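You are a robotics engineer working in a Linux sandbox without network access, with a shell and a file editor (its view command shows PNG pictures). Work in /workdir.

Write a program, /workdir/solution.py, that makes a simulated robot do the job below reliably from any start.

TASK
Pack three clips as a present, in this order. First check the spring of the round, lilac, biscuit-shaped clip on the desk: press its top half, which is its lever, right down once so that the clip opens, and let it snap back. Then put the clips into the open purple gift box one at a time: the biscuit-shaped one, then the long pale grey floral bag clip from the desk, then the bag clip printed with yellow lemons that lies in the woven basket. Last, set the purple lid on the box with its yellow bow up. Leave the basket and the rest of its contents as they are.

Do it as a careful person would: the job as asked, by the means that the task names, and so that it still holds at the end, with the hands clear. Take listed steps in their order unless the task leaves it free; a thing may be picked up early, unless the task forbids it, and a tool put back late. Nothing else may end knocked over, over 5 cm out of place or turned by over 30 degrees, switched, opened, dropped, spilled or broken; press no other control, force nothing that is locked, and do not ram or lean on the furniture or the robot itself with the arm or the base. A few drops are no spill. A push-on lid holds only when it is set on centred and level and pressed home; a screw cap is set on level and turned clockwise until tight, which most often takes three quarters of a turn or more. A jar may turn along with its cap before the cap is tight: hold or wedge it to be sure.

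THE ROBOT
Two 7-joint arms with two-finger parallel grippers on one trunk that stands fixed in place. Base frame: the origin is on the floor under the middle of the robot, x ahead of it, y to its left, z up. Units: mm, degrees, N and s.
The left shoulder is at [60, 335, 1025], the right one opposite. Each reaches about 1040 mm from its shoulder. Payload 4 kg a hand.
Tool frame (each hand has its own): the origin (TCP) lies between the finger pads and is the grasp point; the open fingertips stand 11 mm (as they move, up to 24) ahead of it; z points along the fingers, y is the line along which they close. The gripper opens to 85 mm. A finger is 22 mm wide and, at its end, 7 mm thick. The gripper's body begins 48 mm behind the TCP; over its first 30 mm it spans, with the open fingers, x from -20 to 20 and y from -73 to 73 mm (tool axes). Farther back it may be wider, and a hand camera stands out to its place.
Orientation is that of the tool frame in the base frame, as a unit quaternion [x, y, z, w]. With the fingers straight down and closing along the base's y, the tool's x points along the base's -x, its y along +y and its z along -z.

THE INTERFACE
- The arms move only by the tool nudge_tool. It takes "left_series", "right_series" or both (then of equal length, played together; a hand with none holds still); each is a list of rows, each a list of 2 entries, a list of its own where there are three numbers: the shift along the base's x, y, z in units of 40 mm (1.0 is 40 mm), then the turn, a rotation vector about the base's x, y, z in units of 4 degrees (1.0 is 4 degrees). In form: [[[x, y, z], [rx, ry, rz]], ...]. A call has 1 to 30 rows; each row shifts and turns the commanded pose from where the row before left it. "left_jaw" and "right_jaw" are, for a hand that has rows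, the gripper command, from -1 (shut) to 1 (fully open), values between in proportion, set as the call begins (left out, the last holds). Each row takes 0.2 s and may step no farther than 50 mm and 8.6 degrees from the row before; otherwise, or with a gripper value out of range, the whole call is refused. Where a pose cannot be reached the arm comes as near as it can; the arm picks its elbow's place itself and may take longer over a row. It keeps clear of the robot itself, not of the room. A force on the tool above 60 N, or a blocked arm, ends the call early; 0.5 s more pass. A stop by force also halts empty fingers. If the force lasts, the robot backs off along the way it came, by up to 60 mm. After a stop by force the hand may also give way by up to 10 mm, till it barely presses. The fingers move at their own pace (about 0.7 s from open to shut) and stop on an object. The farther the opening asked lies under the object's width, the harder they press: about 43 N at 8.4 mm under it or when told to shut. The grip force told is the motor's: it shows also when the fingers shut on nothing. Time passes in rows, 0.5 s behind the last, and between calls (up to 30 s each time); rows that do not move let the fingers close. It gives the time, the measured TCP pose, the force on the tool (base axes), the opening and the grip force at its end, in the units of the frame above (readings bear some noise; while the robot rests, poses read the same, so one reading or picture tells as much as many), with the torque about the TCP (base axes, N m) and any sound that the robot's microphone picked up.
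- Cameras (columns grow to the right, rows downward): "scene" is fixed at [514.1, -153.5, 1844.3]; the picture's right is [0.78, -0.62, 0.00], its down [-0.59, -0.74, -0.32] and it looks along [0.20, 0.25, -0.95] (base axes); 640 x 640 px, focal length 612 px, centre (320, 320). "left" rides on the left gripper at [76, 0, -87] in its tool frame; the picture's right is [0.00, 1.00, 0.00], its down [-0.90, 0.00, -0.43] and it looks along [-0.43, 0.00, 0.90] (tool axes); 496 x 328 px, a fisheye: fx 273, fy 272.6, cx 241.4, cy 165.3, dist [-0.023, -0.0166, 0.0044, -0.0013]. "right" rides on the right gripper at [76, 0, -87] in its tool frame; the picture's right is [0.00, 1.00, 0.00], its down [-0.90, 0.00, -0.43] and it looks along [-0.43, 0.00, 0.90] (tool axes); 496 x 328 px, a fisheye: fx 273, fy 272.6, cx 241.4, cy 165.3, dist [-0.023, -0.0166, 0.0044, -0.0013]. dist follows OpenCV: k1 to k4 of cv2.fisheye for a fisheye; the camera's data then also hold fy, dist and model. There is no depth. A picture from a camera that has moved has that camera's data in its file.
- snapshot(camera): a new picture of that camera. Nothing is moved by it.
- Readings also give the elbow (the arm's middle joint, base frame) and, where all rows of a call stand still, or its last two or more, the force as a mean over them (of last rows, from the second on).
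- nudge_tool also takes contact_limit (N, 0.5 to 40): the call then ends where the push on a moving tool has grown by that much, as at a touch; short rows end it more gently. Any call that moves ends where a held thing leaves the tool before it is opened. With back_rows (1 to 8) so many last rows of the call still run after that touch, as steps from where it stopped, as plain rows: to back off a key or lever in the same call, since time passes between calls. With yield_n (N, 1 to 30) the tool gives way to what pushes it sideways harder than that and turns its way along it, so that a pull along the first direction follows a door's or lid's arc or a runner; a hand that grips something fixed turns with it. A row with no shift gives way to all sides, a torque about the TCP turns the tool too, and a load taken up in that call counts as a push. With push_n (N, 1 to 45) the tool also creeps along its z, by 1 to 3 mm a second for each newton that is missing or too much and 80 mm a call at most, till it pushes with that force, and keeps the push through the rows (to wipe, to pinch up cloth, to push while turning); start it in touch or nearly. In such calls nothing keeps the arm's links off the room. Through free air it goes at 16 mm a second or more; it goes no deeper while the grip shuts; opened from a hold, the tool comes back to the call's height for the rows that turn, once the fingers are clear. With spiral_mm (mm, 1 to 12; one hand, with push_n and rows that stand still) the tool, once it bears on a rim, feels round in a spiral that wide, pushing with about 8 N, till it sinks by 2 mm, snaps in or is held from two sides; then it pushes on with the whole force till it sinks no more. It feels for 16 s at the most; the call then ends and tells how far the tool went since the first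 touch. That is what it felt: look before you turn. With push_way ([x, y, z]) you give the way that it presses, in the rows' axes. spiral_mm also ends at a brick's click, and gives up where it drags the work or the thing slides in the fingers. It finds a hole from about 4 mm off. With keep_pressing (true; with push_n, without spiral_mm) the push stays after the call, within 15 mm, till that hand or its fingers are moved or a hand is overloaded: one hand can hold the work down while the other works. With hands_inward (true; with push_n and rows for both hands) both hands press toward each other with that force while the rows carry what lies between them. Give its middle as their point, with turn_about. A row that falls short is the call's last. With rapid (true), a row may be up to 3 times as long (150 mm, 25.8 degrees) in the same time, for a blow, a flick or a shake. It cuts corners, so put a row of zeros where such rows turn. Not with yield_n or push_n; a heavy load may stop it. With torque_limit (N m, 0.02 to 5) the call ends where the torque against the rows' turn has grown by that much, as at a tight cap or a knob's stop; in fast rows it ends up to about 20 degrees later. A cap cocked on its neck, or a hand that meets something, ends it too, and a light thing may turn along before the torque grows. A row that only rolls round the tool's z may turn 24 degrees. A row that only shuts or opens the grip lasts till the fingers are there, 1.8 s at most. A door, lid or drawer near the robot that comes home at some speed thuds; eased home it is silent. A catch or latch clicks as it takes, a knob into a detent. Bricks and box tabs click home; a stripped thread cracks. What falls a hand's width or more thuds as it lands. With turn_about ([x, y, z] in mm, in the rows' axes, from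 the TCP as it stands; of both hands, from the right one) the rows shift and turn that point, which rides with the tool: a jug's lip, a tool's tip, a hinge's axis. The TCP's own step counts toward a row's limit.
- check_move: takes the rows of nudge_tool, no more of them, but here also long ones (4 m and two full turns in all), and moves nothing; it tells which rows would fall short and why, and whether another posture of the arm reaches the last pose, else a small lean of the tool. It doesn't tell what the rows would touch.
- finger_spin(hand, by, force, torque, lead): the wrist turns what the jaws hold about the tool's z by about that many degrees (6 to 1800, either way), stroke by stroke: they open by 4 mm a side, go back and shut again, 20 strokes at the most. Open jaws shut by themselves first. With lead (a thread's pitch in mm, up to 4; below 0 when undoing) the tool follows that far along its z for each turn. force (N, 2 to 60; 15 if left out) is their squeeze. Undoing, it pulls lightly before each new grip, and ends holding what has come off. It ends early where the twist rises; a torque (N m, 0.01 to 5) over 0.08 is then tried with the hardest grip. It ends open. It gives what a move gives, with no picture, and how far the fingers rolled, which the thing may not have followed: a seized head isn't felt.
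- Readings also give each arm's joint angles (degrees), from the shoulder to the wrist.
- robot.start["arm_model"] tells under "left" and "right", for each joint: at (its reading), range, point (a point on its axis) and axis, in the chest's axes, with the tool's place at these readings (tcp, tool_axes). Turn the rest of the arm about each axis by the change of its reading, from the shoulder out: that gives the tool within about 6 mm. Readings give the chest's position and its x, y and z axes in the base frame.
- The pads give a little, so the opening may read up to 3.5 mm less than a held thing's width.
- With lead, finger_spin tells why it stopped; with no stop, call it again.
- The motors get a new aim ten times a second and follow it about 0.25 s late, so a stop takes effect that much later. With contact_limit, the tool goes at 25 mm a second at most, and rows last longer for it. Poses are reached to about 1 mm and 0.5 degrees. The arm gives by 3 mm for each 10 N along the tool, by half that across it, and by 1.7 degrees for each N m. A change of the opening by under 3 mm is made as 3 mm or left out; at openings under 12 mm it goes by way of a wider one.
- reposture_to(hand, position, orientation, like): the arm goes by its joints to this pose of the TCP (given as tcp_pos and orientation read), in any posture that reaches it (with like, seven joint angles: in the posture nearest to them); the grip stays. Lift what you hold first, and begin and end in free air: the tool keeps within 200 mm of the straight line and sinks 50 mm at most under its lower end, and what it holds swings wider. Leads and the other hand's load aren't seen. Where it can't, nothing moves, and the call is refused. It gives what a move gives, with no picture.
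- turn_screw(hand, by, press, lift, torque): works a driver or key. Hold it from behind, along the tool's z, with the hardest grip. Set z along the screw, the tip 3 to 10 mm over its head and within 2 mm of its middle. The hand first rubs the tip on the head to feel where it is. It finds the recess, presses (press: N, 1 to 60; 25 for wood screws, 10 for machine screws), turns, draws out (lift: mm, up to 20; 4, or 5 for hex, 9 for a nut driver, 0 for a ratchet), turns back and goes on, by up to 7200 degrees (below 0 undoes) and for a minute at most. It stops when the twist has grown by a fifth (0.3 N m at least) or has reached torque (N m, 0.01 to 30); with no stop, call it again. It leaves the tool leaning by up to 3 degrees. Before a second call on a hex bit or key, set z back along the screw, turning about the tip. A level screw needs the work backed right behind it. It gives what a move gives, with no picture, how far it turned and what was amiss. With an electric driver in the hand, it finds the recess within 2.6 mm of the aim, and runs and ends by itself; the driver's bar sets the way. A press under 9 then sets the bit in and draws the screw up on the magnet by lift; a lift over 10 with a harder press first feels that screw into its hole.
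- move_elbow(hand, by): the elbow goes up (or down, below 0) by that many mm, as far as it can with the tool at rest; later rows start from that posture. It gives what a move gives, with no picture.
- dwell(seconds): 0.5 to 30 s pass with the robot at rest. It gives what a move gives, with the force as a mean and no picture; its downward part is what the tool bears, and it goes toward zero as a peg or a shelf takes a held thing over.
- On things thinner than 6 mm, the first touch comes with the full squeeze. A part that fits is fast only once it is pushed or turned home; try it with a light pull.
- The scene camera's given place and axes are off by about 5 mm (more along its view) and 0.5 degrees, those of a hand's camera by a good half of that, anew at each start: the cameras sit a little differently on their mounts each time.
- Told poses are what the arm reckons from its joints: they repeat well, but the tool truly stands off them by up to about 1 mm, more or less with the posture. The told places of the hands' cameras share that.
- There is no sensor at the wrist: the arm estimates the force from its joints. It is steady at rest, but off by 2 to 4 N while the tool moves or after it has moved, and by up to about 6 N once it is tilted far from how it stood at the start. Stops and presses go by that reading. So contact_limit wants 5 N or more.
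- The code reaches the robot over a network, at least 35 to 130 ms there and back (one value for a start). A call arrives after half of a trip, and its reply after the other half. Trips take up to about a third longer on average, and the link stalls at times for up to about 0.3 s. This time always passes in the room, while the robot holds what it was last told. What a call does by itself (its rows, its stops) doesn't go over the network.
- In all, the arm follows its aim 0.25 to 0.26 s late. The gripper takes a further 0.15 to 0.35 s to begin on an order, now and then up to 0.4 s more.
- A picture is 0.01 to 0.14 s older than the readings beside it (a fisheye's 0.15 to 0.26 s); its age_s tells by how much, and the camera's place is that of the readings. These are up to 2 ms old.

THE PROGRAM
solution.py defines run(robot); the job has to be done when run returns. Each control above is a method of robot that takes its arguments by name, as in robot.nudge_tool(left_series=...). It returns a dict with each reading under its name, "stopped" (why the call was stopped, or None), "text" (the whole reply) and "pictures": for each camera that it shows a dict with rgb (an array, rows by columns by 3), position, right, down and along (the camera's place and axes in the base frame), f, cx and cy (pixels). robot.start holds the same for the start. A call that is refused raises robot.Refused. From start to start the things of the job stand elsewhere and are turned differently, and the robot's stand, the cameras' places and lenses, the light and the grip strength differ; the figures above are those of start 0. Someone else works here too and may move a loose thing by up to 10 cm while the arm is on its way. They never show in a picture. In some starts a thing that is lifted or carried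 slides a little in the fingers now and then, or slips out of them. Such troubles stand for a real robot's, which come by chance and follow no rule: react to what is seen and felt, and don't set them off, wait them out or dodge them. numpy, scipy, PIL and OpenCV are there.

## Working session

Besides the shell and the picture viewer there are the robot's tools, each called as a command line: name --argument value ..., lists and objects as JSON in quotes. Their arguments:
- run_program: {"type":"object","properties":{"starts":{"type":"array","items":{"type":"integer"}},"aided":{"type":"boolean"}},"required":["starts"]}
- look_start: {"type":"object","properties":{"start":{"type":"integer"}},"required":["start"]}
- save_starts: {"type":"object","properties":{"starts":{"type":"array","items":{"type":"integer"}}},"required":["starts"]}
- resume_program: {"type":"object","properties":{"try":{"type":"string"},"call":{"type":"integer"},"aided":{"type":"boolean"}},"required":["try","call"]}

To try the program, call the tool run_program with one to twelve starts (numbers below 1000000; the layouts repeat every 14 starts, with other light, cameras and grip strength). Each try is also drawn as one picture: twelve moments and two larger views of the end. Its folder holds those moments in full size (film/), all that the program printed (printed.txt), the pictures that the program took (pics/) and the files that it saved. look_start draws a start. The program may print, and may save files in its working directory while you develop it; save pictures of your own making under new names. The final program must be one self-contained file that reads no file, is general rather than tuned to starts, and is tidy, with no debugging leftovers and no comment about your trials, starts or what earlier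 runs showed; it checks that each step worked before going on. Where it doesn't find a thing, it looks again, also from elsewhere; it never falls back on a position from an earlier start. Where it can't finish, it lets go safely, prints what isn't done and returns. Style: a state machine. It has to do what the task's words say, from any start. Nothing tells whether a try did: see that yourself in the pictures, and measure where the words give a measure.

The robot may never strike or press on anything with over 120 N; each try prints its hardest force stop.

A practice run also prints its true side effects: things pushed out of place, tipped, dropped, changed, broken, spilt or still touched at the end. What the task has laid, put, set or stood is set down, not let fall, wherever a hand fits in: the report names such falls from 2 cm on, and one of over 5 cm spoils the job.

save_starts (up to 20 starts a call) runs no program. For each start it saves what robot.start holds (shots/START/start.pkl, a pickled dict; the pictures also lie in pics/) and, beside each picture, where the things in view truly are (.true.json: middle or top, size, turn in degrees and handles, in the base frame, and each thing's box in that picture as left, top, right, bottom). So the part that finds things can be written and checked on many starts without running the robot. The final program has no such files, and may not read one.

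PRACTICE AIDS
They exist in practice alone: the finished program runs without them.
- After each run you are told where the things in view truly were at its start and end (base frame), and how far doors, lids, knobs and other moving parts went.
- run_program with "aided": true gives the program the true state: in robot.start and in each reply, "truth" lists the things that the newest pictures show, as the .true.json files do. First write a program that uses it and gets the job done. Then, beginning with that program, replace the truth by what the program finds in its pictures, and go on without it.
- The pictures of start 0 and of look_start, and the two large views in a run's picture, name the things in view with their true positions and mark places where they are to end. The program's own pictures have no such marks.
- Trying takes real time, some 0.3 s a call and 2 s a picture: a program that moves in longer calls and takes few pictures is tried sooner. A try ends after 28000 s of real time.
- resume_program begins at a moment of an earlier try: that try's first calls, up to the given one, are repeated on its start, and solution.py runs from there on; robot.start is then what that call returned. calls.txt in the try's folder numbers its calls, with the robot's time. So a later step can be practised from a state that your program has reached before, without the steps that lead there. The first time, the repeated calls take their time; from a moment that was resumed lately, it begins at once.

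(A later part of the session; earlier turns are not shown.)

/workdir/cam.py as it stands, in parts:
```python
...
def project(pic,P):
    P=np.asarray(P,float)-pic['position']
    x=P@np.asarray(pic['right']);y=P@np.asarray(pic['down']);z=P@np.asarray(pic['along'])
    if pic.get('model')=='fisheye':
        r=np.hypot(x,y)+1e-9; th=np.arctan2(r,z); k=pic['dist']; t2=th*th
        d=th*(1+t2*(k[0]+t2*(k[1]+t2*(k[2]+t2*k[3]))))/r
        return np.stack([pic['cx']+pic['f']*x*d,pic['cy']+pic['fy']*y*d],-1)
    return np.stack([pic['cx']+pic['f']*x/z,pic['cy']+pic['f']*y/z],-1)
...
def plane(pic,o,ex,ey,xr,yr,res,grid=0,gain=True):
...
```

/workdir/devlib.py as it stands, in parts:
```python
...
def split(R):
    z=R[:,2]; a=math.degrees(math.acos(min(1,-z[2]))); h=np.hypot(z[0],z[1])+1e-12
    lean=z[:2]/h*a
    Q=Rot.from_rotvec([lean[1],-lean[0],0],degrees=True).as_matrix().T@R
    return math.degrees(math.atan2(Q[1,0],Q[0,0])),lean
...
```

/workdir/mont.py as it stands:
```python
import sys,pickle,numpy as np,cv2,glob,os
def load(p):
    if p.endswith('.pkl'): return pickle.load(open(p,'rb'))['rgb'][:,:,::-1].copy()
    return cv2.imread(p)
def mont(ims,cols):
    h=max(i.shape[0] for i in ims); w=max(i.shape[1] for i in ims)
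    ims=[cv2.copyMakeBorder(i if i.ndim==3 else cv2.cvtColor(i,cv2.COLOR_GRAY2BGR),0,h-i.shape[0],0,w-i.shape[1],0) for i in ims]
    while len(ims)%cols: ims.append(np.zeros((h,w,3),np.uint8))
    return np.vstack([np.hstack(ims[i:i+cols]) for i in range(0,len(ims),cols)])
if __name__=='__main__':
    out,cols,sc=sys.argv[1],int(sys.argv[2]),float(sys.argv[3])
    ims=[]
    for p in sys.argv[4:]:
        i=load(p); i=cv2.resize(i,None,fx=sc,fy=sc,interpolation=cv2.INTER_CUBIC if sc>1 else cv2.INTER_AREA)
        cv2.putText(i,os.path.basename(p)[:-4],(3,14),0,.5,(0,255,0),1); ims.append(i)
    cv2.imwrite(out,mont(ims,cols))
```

```bash
mkdir -p /workdir/src; cd /workdir/src; cat > a_head.py <<'E'
"""Pack three clips as a present.

A state machine presses the biscuit clip's lever once, lays the three clips in the gift box and
sets the lid on. The scene camera finds things roughly; the hand cameras, calibrated on the way,
measure them before every grasp, in the hand, and after every step.

Units are mm, degrees and N; places are in the base frame unless a name says otherwise.
"""
import itertools
import math
from dataclasses import dataclass, replace

import cv2
import numpy as np
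from scipy.spatial.transform import Rotation

# The room and the things of the job.
DESK_Z = 760.0
DESK_AREA = ((380.0, 1080.0), (-720.0, 620.0))
TRAVEL_Z = DESK_Z + 160
BOX_HALF, BOX_INNER, BOX_HEIGHT, BOX_FLOOR = 65.0, 63.0, 96.5, 2.5
LID_HALF, LID_HEIGHT, BOW_TOP, KNOT_WIDTH, RIBBON_HALF = 69.0, 30.0, 52.0, 17.0, 9.0
BISCUIT_RADIUS, BISCUIT_PIVOT, LEVER_TILT = 20.5, 7.0, 8.0
BASKET_RADIUS, BASKET_RIM, BASKET_FLOOR = 208.0, 72.0, 9.0
# Half of a bag clip's outline, as (along, across) from the jaw end to the ring end.
CLIP_SIDE = np.array([(-37.5, 0), (-37.2, 7), (-36, 11.5), (-33, 13.3), (-27, 13.5), (-18, 13),
                      (-9, 12.7), (-1, 13.6), (7, 15.5), (14, 16.8), (21, 17), (27, 15.4),
                      (32, 12), (35.7, 7), (37.5, 0)])
BISCUIT, GREY, LEMON = 'biscuit clip', 'grey floral clip', 'lemon clip'
BOX, LID, BASKET = 'gift box', 'lid', 'basket'
CLIPS = (BISCUIT, GREY, LEMON)

# The robot.
HANDS = ('left', 'right')
SHOULDER = {'left': np.array([60.0, 335, 1025]), 'right': np.array([60.0, -335, 1025])}
UPPER_ARM, FOREARM, HAND_LENGTH, WRIST_REACH = 420.8, 314.4, 309.5, 728.0
FULL_GAP, FINGER_THICK, FINGER_HALF = 85.0, 7.5, 11.0
UP = np.array([0.0, 0.0, 1.0])

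E
cat > b_geom.py <<'E'

# ---------------------------------------------------------------- geometry

def turn(vector):
    """Rotation matrices of rotation vectors given in degrees."""
    vector = np.asarray(vector, float)
    matrices = Rotation.from_rotvec(vector.reshape(-1, 3), degrees=True).as_matrix()
    return matrices.reshape(vector.shape + (3,))


def turn_z(angle):
    return turn(np.multiply.outer(angle, UP))


def rotation_vector(matrix):
    return Rotation.from_matrix(matrix).as_rotvec(degrees=True)


def wrap(angle, period=360.0):
    return (angle + period / 2) % period - period / 2


def bearing(vector):
    return np.degrees(np.arctan2(vector[..., 1], vector[..., 0]))


def direction(angle):
    angle = np.radians(angle)
    return np.stack([np.cos(angle), np.sin(angle), 0 * angle], -1)


def grid(*axes):
    """Every combination of the axes' values, as one flat array for each axis."""
    return [a.ravel() for a in np.meshgrid(*[np.asarray(a, float) for a in axes], indexing='ij')]


@dataclass(frozen=True, eq=False)
class Pose:
    """A frame: its origin and its axes, as columns. Both may be stacks."""
    at: np.ndarray
    axes: np.ndarray

    @staticmethod
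    def flat(x, y, z, yaw):
        return Pose(np.array([x, y, z], float), turn_z(float(yaw)))

    @property
    def yaw(self):
        return float(bearing(self.axes[:, 0]))

    @property
    def tilt(self):
        return math.degrees(math.acos(min(1.0, self.axes[2, 2])))

    def __matmul__(self, other):
        return Pose(self.at + (self.axes @ other.at[..., None])[..., 0], self.axes @ other.axes)

    def __getitem__(self, index):
        return Pose(self.at[index], self.axes[index])

    def inverse(self):
        back = np.swapaxes(self.axes, -1, -2)
        return Pose(-(back @ self.at[..., None])[..., 0], back)

    def apply(self, points):
        return np.asarray(points, float) @ np.swapaxes(self.axes, -1, -2) + self.at[..., None, :]

    def local(self, points):
        return (np.asarray(points, float) - self.at) @ self.axes

    def shifted(self, by):
        return Pose(self.at + by, self.axes)

    def at_height(self, z):
        return self.shifted(UP * (z - self.at[2]))

    def nudged(self, step):
        """Moved by step[:3] and turned by step[3:], both along its own axes."""
        return self @ Pose(np.asarray(step[:3], float), turn(step[3:]))

    def distance(self, other):
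        return float(np.linalg.norm((self.at - other.at)[:2]))


def tool_axes(heading, pitch=0.0, roll=0.0):
    """Fingers down with the camera on the side of `heading`; pitch swings the tips that way."""
    heading, pitch, roll = np.broadcast_arrays(heading, pitch, roll)
    return (turn_z(heading) @ turn(np.multiply.outer(roll, [1, 0, 0]))
            @ turn(np.multiply.outer(pitch, [0, -1, 0])) @ np.diag([1.0, -1.0, -1.0]))


def split_lean(axes):
    """A tool orientation as its heading and the rotation vector that leans it off the vertical."""
    axis = np.cross(-UP, axes[..., 2])
    size = np.linalg.norm(axis, axis=-1, keepdims=True)
    lean = axis / (size + 1e-12) * np.degrees(np.arctan2(size, -axes[..., 2, 2:]))
    return bearing((turn(-lean) @ axes)[..., 0]), lean


def wrist_offset(hand, tool):
    return tool.at - HAND_LENGTH * tool.axes[..., 2] - SHOULDER[hand]


def in_reach(hand, tool):
    """Whether the arm, elbow up, takes these poses clear of its limits and of a straight wrist."""
    wrist = wrist_offset(hand, tool)
    span = np.linalg.norm(wrist, axis=-1, keepdims=True)
    out = wrist / span
    up = UP - out[..., 2:] * out
    up /= np.linalg.norm(up, axis=-1, keepdims=True)
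    along = (UPPER_ARM ** 2 + span ** 2 - FOREARM ** 2) / (2 * span)
    elbow = along * out + np.sqrt(np.maximum(UPPER_ARM ** 2 - along ** 2, 0)) * up
    forearm = ((wrist - elbow)[..., None, :] @ tool.axes)[..., 0, :] / FOREARM
    bend = np.degrees(np.arccos(np.clip(forearm[..., 2], -1, 1)))
    outward = (tool.axes[..., 2] * np.cross(np.cross(UP, out), wrist - elbow)).sum(-1) > 0
    swing = wrap(split_lean(tool.axes)[0] - bearing(wrist))
    return ((span[..., 0] <= WRIST_REACH) & (span[..., 0] > 330) & outward & (bend > 24)
            & (bend < 108) & (np.abs(bearing(forearm)) < 150) & (np.abs(swing) < 150))


def lean_into_reach(hand, tool):
    """The same pose, leaned outward as far as the arm's length demands."""
    axis = np.cross(direction(bearing(tool.at - SHOULDER[hand])), UP)
    leaned = Pose(tool.at, turn(np.outer(np.arange(0, 60, 0.25), axis)) @ tool.axes)
    span = np.linalg.norm(wrist_offset(hand, leaned), axis=-1)
    return Pose(tool.at, leaned.axes[np.argmin(np.maximum(span, WRIST_REACH + 0.5))])


def fingertip(gap):
    """How far the fingertips stand ahead of the TCP at an opening."""
    return math.sqrt(57.5 ** 2 - (37 - (FULL_GAP - gap) / 2) ** 2) - 33


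def gripper_hull(gap):
    """Points on the outside of the hand, in the tool frame; the first eight are the tips."""
    half, tip = gap / 2, fingertip(gap)
    outer = half + FINGER_THICK
    knuckle = np.array([14, half + 30, tip - 46])
    crank = np.array([14, 63 + gap * 0.1, -66 - gap * 0.3])
    quarter = [(FINGER_HALF, half, tip), (FINGER_HALF, outer, tip), (FINGER_HALF, outer, tip - 16),
               (FINGER_HALF, outer + 3, tip - 32), (14, half + 23, tip - 39),
               (20, half + 13, tip - 42), *np.linspace(knuckle, crank, 6), (20, 40, -60),
               (20, 40, -85)]
    points = [(a * x, b * y, z) for x, y, z in quarter for a in (1, -1) for b in (1, -1)]
    for side in (1, -1):
        points += [(x, 17 * side, z) for x, z in ((-55, -85), (-55, -103), (-55, -121))]
        points += [(x, 14 * side, z) for x, z in ((66, -94), (88, -84), (101, -107))]
        points += [(x, 46 * side, -141) for x in (45, 83)]
    for z, radius in ((-105, 39), (-130, 40), (-160, 42), (-200, 44)):
        points += list(radius * direction(np.arange(0, 360, 45.0)) + z * UP)
    return np.array(points, float)


def clip_half_width(along):
    return np.interp(along, CLIP_SIDE[:, 0], CLIP_SIDE[:, 1], left=-99, right=-99)


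def clip_top(name, along):
    """Height of a lying clip's back; the lever rises toward the clip's +x."""
    return 11.5 + 0.14 * along if name == BISCUIT else 13.0 + 0.2 * along


def clip_underside(name):
    if name == BISCUIT:
        return np.vstack([BISCUIT_RADIUS * direction(np.arange(0, 360, 30.0)), np.zeros(3)])
    side = CLIP_SIDE[[2, 5, 7, 9, 11, 13]]
    flat = np.vstack([side, side * [1, -1], side[[0, 1, 2, 5]] * [1, 0]])
    return np.c_[flat, np.zeros(len(flat))]


def height_over(name, pose, points, margin):
    """Height of a lying clip's back under the points, or -inf where they pass beside it."""
    local = pose.local(points)
    if name == BISCUIT:
        over = np.hypot(local[..., 0], local[..., 1]) < BISCUIT_RADIUS + margin
    else:
        along = local[..., 0] * 37 / (37.5 + margin)
        over = np.abs(local[..., 1]) < clip_half_width(along) + margin
    return np.where(over, pose.at[2] + clip_top(name, local[..., 0]), -np.inf)


def above_and_beside(beside, above):
    """Distance to an upright obstacle from the distances to its side and to its top."""
    return np.where((beside > 0) & (above > 0), np.hypot(beside, above), np.maximum(beside, above))


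def clearance(points, name, pose):
    """Distance from the points to a thing that stands on the desk; below 0 inside it."""
    local = pose.local(points)
    x, y, z = local[..., 0], local[..., 1], local[..., 2]
    if name == BASKET:
        wall = np.abs(np.hypot(x, y) - (BASKET_RADIUS - 13)) - 13
        return above_and_beside(wall, z - BASKET_RIM)
    if name == BISCUIT:
        return above_and_beside(np.hypot(x, y) - BISCUIT_RADIUS, z - 15)
    half_x, half_y, top = {BOX: (BOX_HALF, BOX_HALF, BOX_HEIGHT),
                           LID: (LID_HALF, LID_HALF, BOW_TOP)}.get(name, (37.5, 17, 21))
    return above_and_beside(above_and_beside(np.abs(x) - half_x, np.abs(y) - half_y), z - top)


def least_clearance(points, things):
    """For each set of points, the least distance to any of the things."""
    room = np.full(points.shape[:-2], 99.0)
    for name, pose in things.items():
        room = np.minimum(room, clearance(points, name, pose).min(-1))
    return room

E
cat > c_plan.py <<'E'

# ---------------------------------------------------------------- planning

@dataclass
class Grasp:
    hand: str
    tool: Pose      # where the fingers close
    width: float    # of the thing between the pads
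    gap: float      # opening on the way down
    held: Pose      # the thing in the tool frame, once the pads have squared it up
    cost: float


@dataclass
class Placement:
    tool: Pose
    cost: float


def rest_on(tips, axes, floor):
    """TCP heights at which the lowest of the tips is at the floor's height."""
    return floor - (tips @ np.swapaxes(axes, -1, -2))[..., 2].min(-1)


def grasp_styles(name):
    """Ways to take a thing: (place along it, hand's heading to it, twist, width, gap, cost)."""
    if name == LID:
        return [(0, heading, 0, KNOT_WIDTH, 44, 0) for heading in (0, 180)]
    if name == BISCUIT:
        return [(0, heading + off, 0, 40, 54, abs(off) * 0.06)
                for heading in (0, 180) for off in range(-60, 61, 15)]
    spots = ((19, 34, 0), (6, 33, 1), (-10, 28, 4), (-24, 27, 7))
    across = [(along, heading, twist, width, width + 11 + abs(twist) * 0.2, cost + abs(twist) * 0.25)
              for along, width, cost in spots for heading in (0, 180) for twist in (-14, 0, 14)]
    return across + [(0, heading, 0, 75, FULL_GAP, 30) for heading in (90, -90)]


def plan_grasps(name, pose, others, hands=HANDS):
    """Reachable grasps of a thing that keep the hand off the others, the best first."""
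    pitch, roll = grid(np.arange(-30, 41, 5), np.arange(-24, 25, 2))
    floor = pose.at[2] + (LID_HEIGHT + 2.5 if name == LID else 1.8)
    grasps = []
    for along, heading, twist, width, gap, style_cost in grasp_styles(name):
        axes = tool_axes(pose.yaw + heading + twist, pitch, roll)
        tips = gripper_hull(width)[:8]
        height = rest_on(tips, axes, floor)
        bite = fingertip(width) - (9 if name == LID else 4)
        at = pose.apply([along, 0, 0])[0] - bite * axes[..., 2]
        at[:, 2] = height
        tool = Pose(at, axes)
        higher_tip = tool.apply(tips)[:, :4, 2].reshape(-1, 2, 2).min(1).max(1) - pose.at[2]
        top = BOW_TOP - 4 if name == LID else clip_top(name, -30 if width > 70 else along)
        overlap = top - higher_tip
        room = least_clearance(tool.apply(gripper_hull(gap + 1)), others)
        cost = (style_cost + np.abs(roll) * 0.7 + np.maximum(-pitch, 0) * 0.3
                + np.maximum(np.abs(pitch) - 22, 0) * 0.4 + np.maximum(7 - overlap, 0) * 2
                + np.maximum(16 - room, 0) ** 2 * 0.12)
        for hand in hands:
            usable = in_reach(hand, tool) & (room > 3) & (overlap > 2.5)
            for value in np.unique(pitch[usable]):
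                best = np.argmin(np.where(usable & (pitch == value), cost, np.inf))
                held = tool[best].inverse() @ pose
                squared = Pose(np.zeros(3), tool_axes(pose.yaw + heading, value)).inverse()
                held = Pose(held.at, squared.axes @ pose.axes)
                pad = tool[best].inverse().apply(pose.apply([along, 0, 4]))[0] * [1, 0, 1]
                held = Pose(pad - held.axes @ [along, 0, 4], held.axes)
                grasps.append(Grasp(hand, tool[best], width, gap, held, float(cost[best])))
    return sorted(grasps, key=lambda grasp: grasp.cost)


def levelled(held):
    """Tool axes at which a held thing lies level with its x along the base's."""
    return held.axes.T


def plan_stowing(name, hand, held, width, box, packed):
    """The pose inside the box from which a clip drops least and lies most to one side."""
    hull = gripper_hull(min(width + 7, FULL_GAP))
    tips = gripper_hull(width)[:8]
    underside = held.apply(clip_underside(name))
    square = -split_lean(levelled(held))[0] + box.yaw + 45
    quarter, off, tip, cant = grid([0, 90, 180, 270], [-8, 0, 8], [-14, -7, 0, 7, 14], [-8, 0, 8])
    heading = direction(box.yaw + 45 + quarter + off)
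    sideways = np.cross(UP, heading)
    axes = (turn(cant[:, None] * heading - tip[:, None] * sideways)
            @ turn_z(square + quarter + off) @ levelled(held))
    forward, aside = grid(np.arange(-12, 13, 4), np.arange(-9, 10, 3))
    floor, rim = box.at[2] + BOX_FLOOR, box.at[2] + BOX_HEIGHT
    best = None
    for index, orientation in enumerate(axes):
        low = np.vstack([underside, tips, hull[:8]]) @ orientation.T
        height = floor + 1.5 - low[:, 2].min()
        at_rim = orientation[:, 2] * (rim - height) / orientation[2, 2]
        at = box.at - at_rim + np.outer(forward, heading[index]) + np.outer(aside, sideways[index])
        at[:, 2] = height
        points = at[:, None] + low
        under = np.full(points.shape[:2], floor)
        for other, pose in packed.items():
            under = np.maximum(under, height_over(other, pose, points, 3.0) + 1)
        at[:, 2] += (under + 1.5 - points[..., 2]).max(1)
        tool = Pose(at, np.broadcast_to(orientation, (len(at), 3, 3)))
        local = box.local(tool.apply(np.vstack([hull, underside])))
        inside = BOX_INNER - np.abs(local[..., :2]).max(-1)
        room = above_and_beside(inside, local[..., 2] - BOX_HEIGHT).min(1)
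        middle = (tool @ held).at
        stacked = (under[:, :len(underside)] > floor).mean(1)
        spread = np.linalg.norm((middle - box.at)[:, :2], axis=1)
        cost = ((middle[:, 2] - floor) * 0.6 + np.maximum(middle[:, 2] - floor - 14, 0) * 2
                + stacked * 20 + np.maximum(9 - room, 0) ** 2 * 0.5
                - spread * (0.25 if len(packed) < 2 else 0))
        cost[~in_reach(hand, tool) | (room < 3)] = np.inf
        choice = np.argmin(cost)
        if cost[choice] < (best.cost if best else np.inf):
            best = Placement(tool[choice], float(cost[choice]))
    return best


def plan_capping(hand, held, box):
    """The tool pose that seats a held lid on the box."""
    seated = box.at + UP * (BOX_HEIGHT + 2 - LID_HEIGHT)
    best = None
    for quarter in (0, 90, 180, 270):
        tool = Pose(seated, turn_z(box.yaw + quarter)) @ held.inverse()
        if in_reach(hand, tool) and in_reach(hand, tool.shifted(UP * (LID_HEIGHT + 8))):
            heading, lean = split_lean(tool.axes)
            swing = abs(wrap(heading - bearing(tool.at - SHOULDER[hand])))
            cost = swing * 0.02 + np.linalg.norm(lean) * 0.3
            if best is None or cost < best.cost:
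                best = Placement(tool, float(cost))
    return best


def plan_transfer(name, pose, others, box, packed):
    """The grasp that serves both picking a thing up and putting it in or on the box."""
    grasps = plan_grasps(name, pose, others)
    best, best_cost, tried = None, np.inf, set()
    for grasp in grasps:
        kind = (grasp.hand, *np.round(grasp.held.axes[2] * 8))
        if name != LID and (kind in tried or len(tried) >= 14):
            continue
        tried.add(kind)
        if name == LID:
            placement = plan_capping(grasp.hand, grasp.held, box)
        else:
            placement = plan_stowing(name, grasp.hand, grasp.held, grasp.width, box, packed)
        if placement and grasp.cost + placement.cost < best_cost:
            best, best_cost = grasp, grasp.cost + placement.cost
    return best or (grasps[0] if grasps else None)

E
cd ..; cat > truthlib.py <<'E'
import json,pickle,glob,numpy as np
NAMES={'biscuit shaped clip':'biscuit clip','gift box':'gift box','grey floral bag clip':'grey floral clip','lemon print bag clip':'lemon clip','box lid':'lid'}
def start_truth(s):
    T={}
    for k in [s]+[x for x in range(s%14,200,14)]:
        for f in glob.glob(f'shots/{k}/pics/*.true.json'):
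            for t in json.load(open(f))['things']: T.setdefault(t['name'],t)
    return T
def poses(S,T):
    P={}
    for n,t in T.items():
        if n in NAMES:
            off={'gift box':0,'box lid':0}.get(n,90)
            P[NAMES[n]]=S.Pose.flat(t['centre'][0],t['centre'][1],t['foot_top_z'][0],t['yaw']+off)
    t=T.get('biscuit clip lever')
    if t and 'biscuit clip' not in P:
        a=t['axis']; P['biscuit clip']=S.Pose.flat(t['centre'][0],t['centre'][1],t['pivot'][2]-7,np.degrees(np.arctan2(-a[0],a[1])))
    return P
def load_src(parts='abcdefgh'):
    import types,sys
    m=types.ModuleType('S'); sys.modules['S']=m
    for f in sorted(glob.glob('/workdir/src/*.py')):
        if f.split('/')[-1][0] in parts: exec(compile(open(f).read(),f,'exec'),m.__dict__)
    return m
E
cat > t_plan.py <<'E'
import time,cv2,numpy as np,sys
from truthlib import *
from mont import mont
S=load_src('abc'); np.set_printoptions(precision=0,suppress=True)
LEM={10:(880,283),11:(830,333)}
ims=[]
for s in range(14):
    P=poses(S,start_truth(s))
    if S.LEMON not in P: P[S.LEMON]=S.Pose.flat(*LEM[s],769,21)
    P[S.BASKET]=S.Pose.flat(P[S.LEMON].at[0]+125,P[S.LEMON].at[1]-48,760,0)
    packed={}; box=P[S.BOX]; im=np.full((260,260,3),255,np.uint8); cv2.rectangle(im,(4,4),(256,256),0); cv2.putText(im,str(s),(8,20),0,.5,0)
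    for n in S.CLIPS+(S.LID,):
        t=time.time(); pose=P.pop(n); g=S.plan_transfer(n,pose,P,box,packed); t=time.time()-t
        if g is None: print(s,n,'NO GRASP'); continue
        pl=S.plan_capping(g.hand,g.held,box) if n==S.LID else S.plan_stowing(n,g.hand,g.held,g.width,box,packed)
        h,l=S.split_lean(g.tool.axes); lt=S.turn_z(-h)@l
        msg=f'{s} {n[:7]} {g.hand} rel {S.wrap(h-pose.yaw):.0f} pitch {-lt[1]:.0f} roll {lt[0]:.0f} along {pose.local(g.tool.apply([0,0,18]))[0][0]:.0f} room {S.least_clearance(g.tool.apply(S.gripper_hull(g.gap)),P):.0f} cost {g.cost:.0f} t {t:.1f}'
        if pl is None: print(msg,'NO PLACE'); continue
        c=pl.tool@g.held
        if n!=S.LID:
            print(msg,f'| drop {c.at[2]-762.5:.0f} tilt {c.tilt:.0f} cost {pl.cost:.0f}')
            packed[n]=S.Pose.flat(c.at[0],c.at[1],762.5,c.yaw)
            o=S.BISCUIT_RADIUS*S.direction(np.arange(0,360,20.)) if n==S.BISCUIT else np.c_[np.vstack([S.CLIP_SIDE,S.CLIP_SIDE[::-1]*[1,-1]]),np.zeros(30)]
            cv2.polylines(im,[(box.local(c.apply(o))[:,:2]*[2,-2]+130).astype(np.int32)],True,{S.BISCUIT:(200,0,200),S.GREY:(90,90,90),S.LEMON:(0,180,220)}[n],2)
        elif g.cost>3: print(msg)
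    ims.append(im)
cv2.imwrite('tmp/m.png',cv2.resize(mont(ims,7),None,fx=.6,fy=.6,interpolation=cv2.INTER_AREA))
E
python3 t_plan.py
```

```text
0 biscuit left rel -180 pitch 15 roll 0 along 0 room 78 cost 0 t 2.0 | drop 2 tilt 0 cost -4
0 grey fl right rel -180 pitch 20 roll 0 along 19 room 30 cost 0 t 0.9 | drop 10 tilt 14 cost 3
0 lemon c left rel -17 pitch 25 roll 12 along 18 room 8 cost 21 t 0.6 | drop 23 tilt 8 cost 40
1 biscuit left rel -180 pitch 15 roll -0 along 0 room 35 cost 0 t 1.9 | drop 2 tilt 0 cost -4
1 grey fl right rel -180 pitch 5 roll -6 along 19 room 99 cost 4 t 2.0 | drop 12 tilt 16 cost 3
1 lemon c left rel -14 pitch 5 roll 4 along 19 room 13 cost 7 t 1.1 | drop 19 tilt 11 cost 28
2 biscuit left rel -150 pitch 15 roll -0 along 0 room 15 cost 2 t 1.8 | drop 2 tilt 0 cost -4
2 grey fl right rel 167 pitch 20 roll -8 along 19 room 22 cost 9 t 1.5 | drop 12 tilt 16 cost 2
2 lemon c left rel -17 pitch 25 roll 12 along 18 room 8 cost 21 t 0.6 | drop 18 tilt 11 cost 27
3 biscuit right rel 180 pitch 15 roll -0 along 0 room 80 cost 0 t 1.8 | drop 2 tilt 0 cost -4
3 grey fl right rel 0 pitch -0 roll 0 along 19 room 64 cost 0 t 2.0 | drop 15 tilt 16 cost 9
3 lemon c left rel -14 pitch 5 roll 4 along 19 room 13 cost 7 t 1.2 | drop 16 tilt 7 cost 28
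4 biscuit left rel -180 pitch 15 roll -0 along 0 room 43 cost 0 t 1.7 | drop 2 tilt 0 cost -4
4 grey fl right rel -180 pitch 5 roll -0 along 19 room 15 cost 0 t 1.9 | drop 14 tilt 16 cost 4
4 lemon c left rel -15 pitch 15 roll 10 along 19 room 13 cost 12 t 0.9 | drop 19 tilt 8 cost 28
5 biscuit left rel 0 pitch 15 roll -0 along -0 room 23 cost 0 t 1.7 | drop 2 tilt 0 cost -4
5 grey fl right rel 0 pitch 5 roll 0 along 19 room 20 cost 0 t 2.0 | drop 14 tilt 8 cost 5
5 lemon c left rel -15 pitch 15 roll 10 along 19 room 13 cost 12 t 1.0 | drop 14 tilt 8 cost 19
6 biscuit right rel 0 pitch 15 roll -0 along -0 room 99 cost 0 t 1.8 | drop 2 tilt 0 cost -4
6 grey fl right rel -16 pitch 30 roll 8 along 18 room 6 cost 25 t 0.7 | drop 13 tilt 16 cost 6
6 lemon c left rel -17 pitch 25 roll 12 along 18 room 8 cost 21 t 0.6 | drop 19 tilt 0 cost 35
7 biscuit left rel 0 pitch 15 roll 0 along -0 room 44 cost 0 t 1.8 | drop 2 tilt 0 cost -4
7 grey fl right rel 0 pitch -0 roll 0 along 19 room 60 cost 0 t 2.0 | drop 12 tilt 16 cost 4
7 lemon c left rel -1 pitch 15 roll 10 along 19 room 11 cost 10 t 1.1 | drop 13 tilt 8 cost 19
8 biscuit left rel 0 pitch 15 roll -0 along -0 room 36 cost 0 t 1.7 | drop 2 tilt 0 cost -4
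8 grey fl right rel -0 pitch 15 roll 2 along 19 room 99 cost 1 t 1.9 | drop 13 tilt 8 cost 5
8 lemon c left rel -15 pitch 15 roll 10 along 19 room 13 cost 12 t 0.9 | drop 13 tilt 8 cost 19
9 biscuit left rel 0 pitch 15 roll 0 along -0 room 45 cost 0 t 1.8 | drop 2 tilt 0 cost -4
9 grey fl right rel -180 pitch 20 roll -0 along 19 room 99 cost 0 t 1.8 | drop 10 tilt 14 cost 3
9 lemon c left rel -15 pitch 15 roll 8 along 19 room 11 cost 12 t 1.0 | drop 21 tilt 0 cost 34
10 biscuit right rel 0 pitch 15 roll -0 along -0 room 64 cost 0 t 1.8 | drop 2 tilt 0 cost -4
10 grey fl right rel 0 pitch 10 roll -0 along 19 room 17 cost 0 t 1.1 | drop 13 tilt 11 cost 6
10 lemon c left rel -17 pitch 25 roll 12 along 18 room 8 cost 21 t 0.6 | drop 17 tilt 0 cost 33
11 biscuit left rel 30 pitch 15 roll 0 along -0 room 35 cost 2 t 1.8 | drop 2 tilt 0 cost -4
11 grey fl right rel -180 pitch 5 roll -2 along 19 room 85 cost 1 t 2.0 | drop 12 tilt 16 cost 3
11 lemon c left rel -15 pitch 15 roll 10 along 19 room 13 cost 12 t 1.1 | drop 15 tilt 8 cost 18
12 biscuit left rel 45 pitch 15 roll 2 along -0 room 17 cost 4 t 1.8 | drop 2 tilt 0 cost -3
12 grey fl right rel 180 pitch 15 roll 0 along 19 room 58 cost 0 t 2.0 | drop 9 tilt 7 cost 2
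12 lemon c left rel -17 pitch 25 roll 12 along 18 room 8 cost 21 t 0.6 | drop 21 tilt 7 cost 33
13 biscuit left rel 0 pitch 15 roll -0 along -0 room 32 cost 0 t 1.9 | drop 2 tilt 0 cost -4
13 grey fl right rel -180 pitch 15 roll -0 along 19 room 94 cost 0 t 2.0 | drop 7 tilt 7 cost 1
13 lemon c left rel -14 pitch 5 roll 4 along 19 room 13 cost 7 t 1.3 | drop 20 tilt 7 cost 33
```

View /workdir/tmp/m.png

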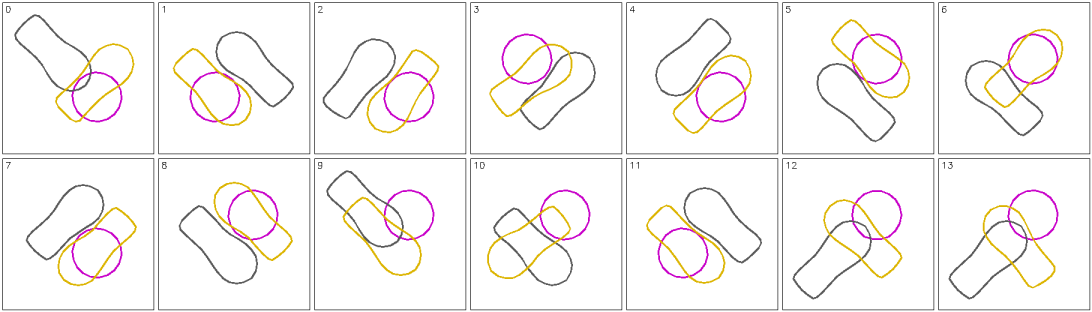

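```bash
cd /workdir; python3 - <<'E'
import pickle,cv2,numpy as np
from cam import *
from mont import mont
L=lambda p:pickle.load(open('runs/'+p+'.pkl','rb'))
pics=[L('003_start0/l0'),L('003_start0/l1')]+[L(f'005_start0/l{k}') for k in range(3)]
res=1.0; X,Y=np.meshgrid(np.arange(770,980,res),np.arange(480,130,-res))
zs=np.arange(756,846,2.); sc=[]
for z in zs:
    G=[];V=[]
    for p in pics:
        uv=project(p,np.stack([X,Y,np.full_like(X,z)],-1)).astype(np.float32)
        g=np.log(cv2.remap(p['rgb'].mean(2).astype(np.float32),uv[...,0],uv[...,1],cv2.INTER_LINEAR)+8)
        g=cv2.GaussianBlur(g,(0,0),1)-cv2.GaussianBlur(g,(0,0),4); g/=np.sqrt(cv2.GaussianBlur(g*g,(0,0),4))+.02
        G.append(g);V.append((uv[...,0]>3)&(uv[...,0]<492)&(uv[...,1]>3)&(uv[...,1]<205))
    n=0;d=0
    for i in range(len(G)):
        for j in range(i):
            w=V[i]&V[j]; n=n+G[i]*G[j]*w; d=d+w
    sc.append(cv2.GaussianBlur((n/(d+.5)).astype(np.float32),(0,0),4))
sc=np.array(sc); H=zs[sc.argmax(0)]; ok=sc.max(0)>.25
im=cv2.applyColorMap(((H-756)/90*255).astype(np.uint8),cv2.COLORMAP_JET)*ok[...,None].astype(np.uint8)
im=cv2.resize(im,None,fx=2,fy=2,interpolation=0)
for r in (182,208): cv2.circle(im,(int((1005-770)*2),int((480-285)*2)),r*2,(255,255,255))
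for y in (300,340,370,400): print(y,[(int(x),int(H[480-y,x-770])) for x in range(790,890,6) if ok[480-y,x-770]])
d=pickle.load(open('shots/14/start.pkl','rb'))['pictures']['scene']
o=plane(d,[0,0,825],[1,0,0],[0,1,0],(770,1260),(40,530),0.7,50)
for r in (182,208): cv2.circle(o,(int((1005-770)/.7),int((530-285)/.7)),int(r/.7),(255,255,255))
cv2.imwrite('tmp/m.png',np.hstack([im,o[:700]]))
E
```

```text
300 [(808, 762), (814, 766), (820, 768), (826, 770), (832, 768), (838, 768), (844, 770), (850, 776), (856, 778), (862, 778), (868, 778), (874, 780), (880, 780), (886, 782)]
340 [(814, 830), (820, 766), (826, 770), (832, 766), (838, 766), (844, 772), (850, 778), (856, 780), (862, 782), (868, 784), (874, 784), (880, 786), (886, 786)]
370 [(814, 828), (820, 830), (826, 832), (832, 832), (838, 770), (844, 770), (850, 766), (856, 766), (862, 766), (868, 768), (874, 768), (880, 764), (886, 764)]
400 [(862, 834), (868, 832), (874, 776), (880, 774), (886, 766)]
```

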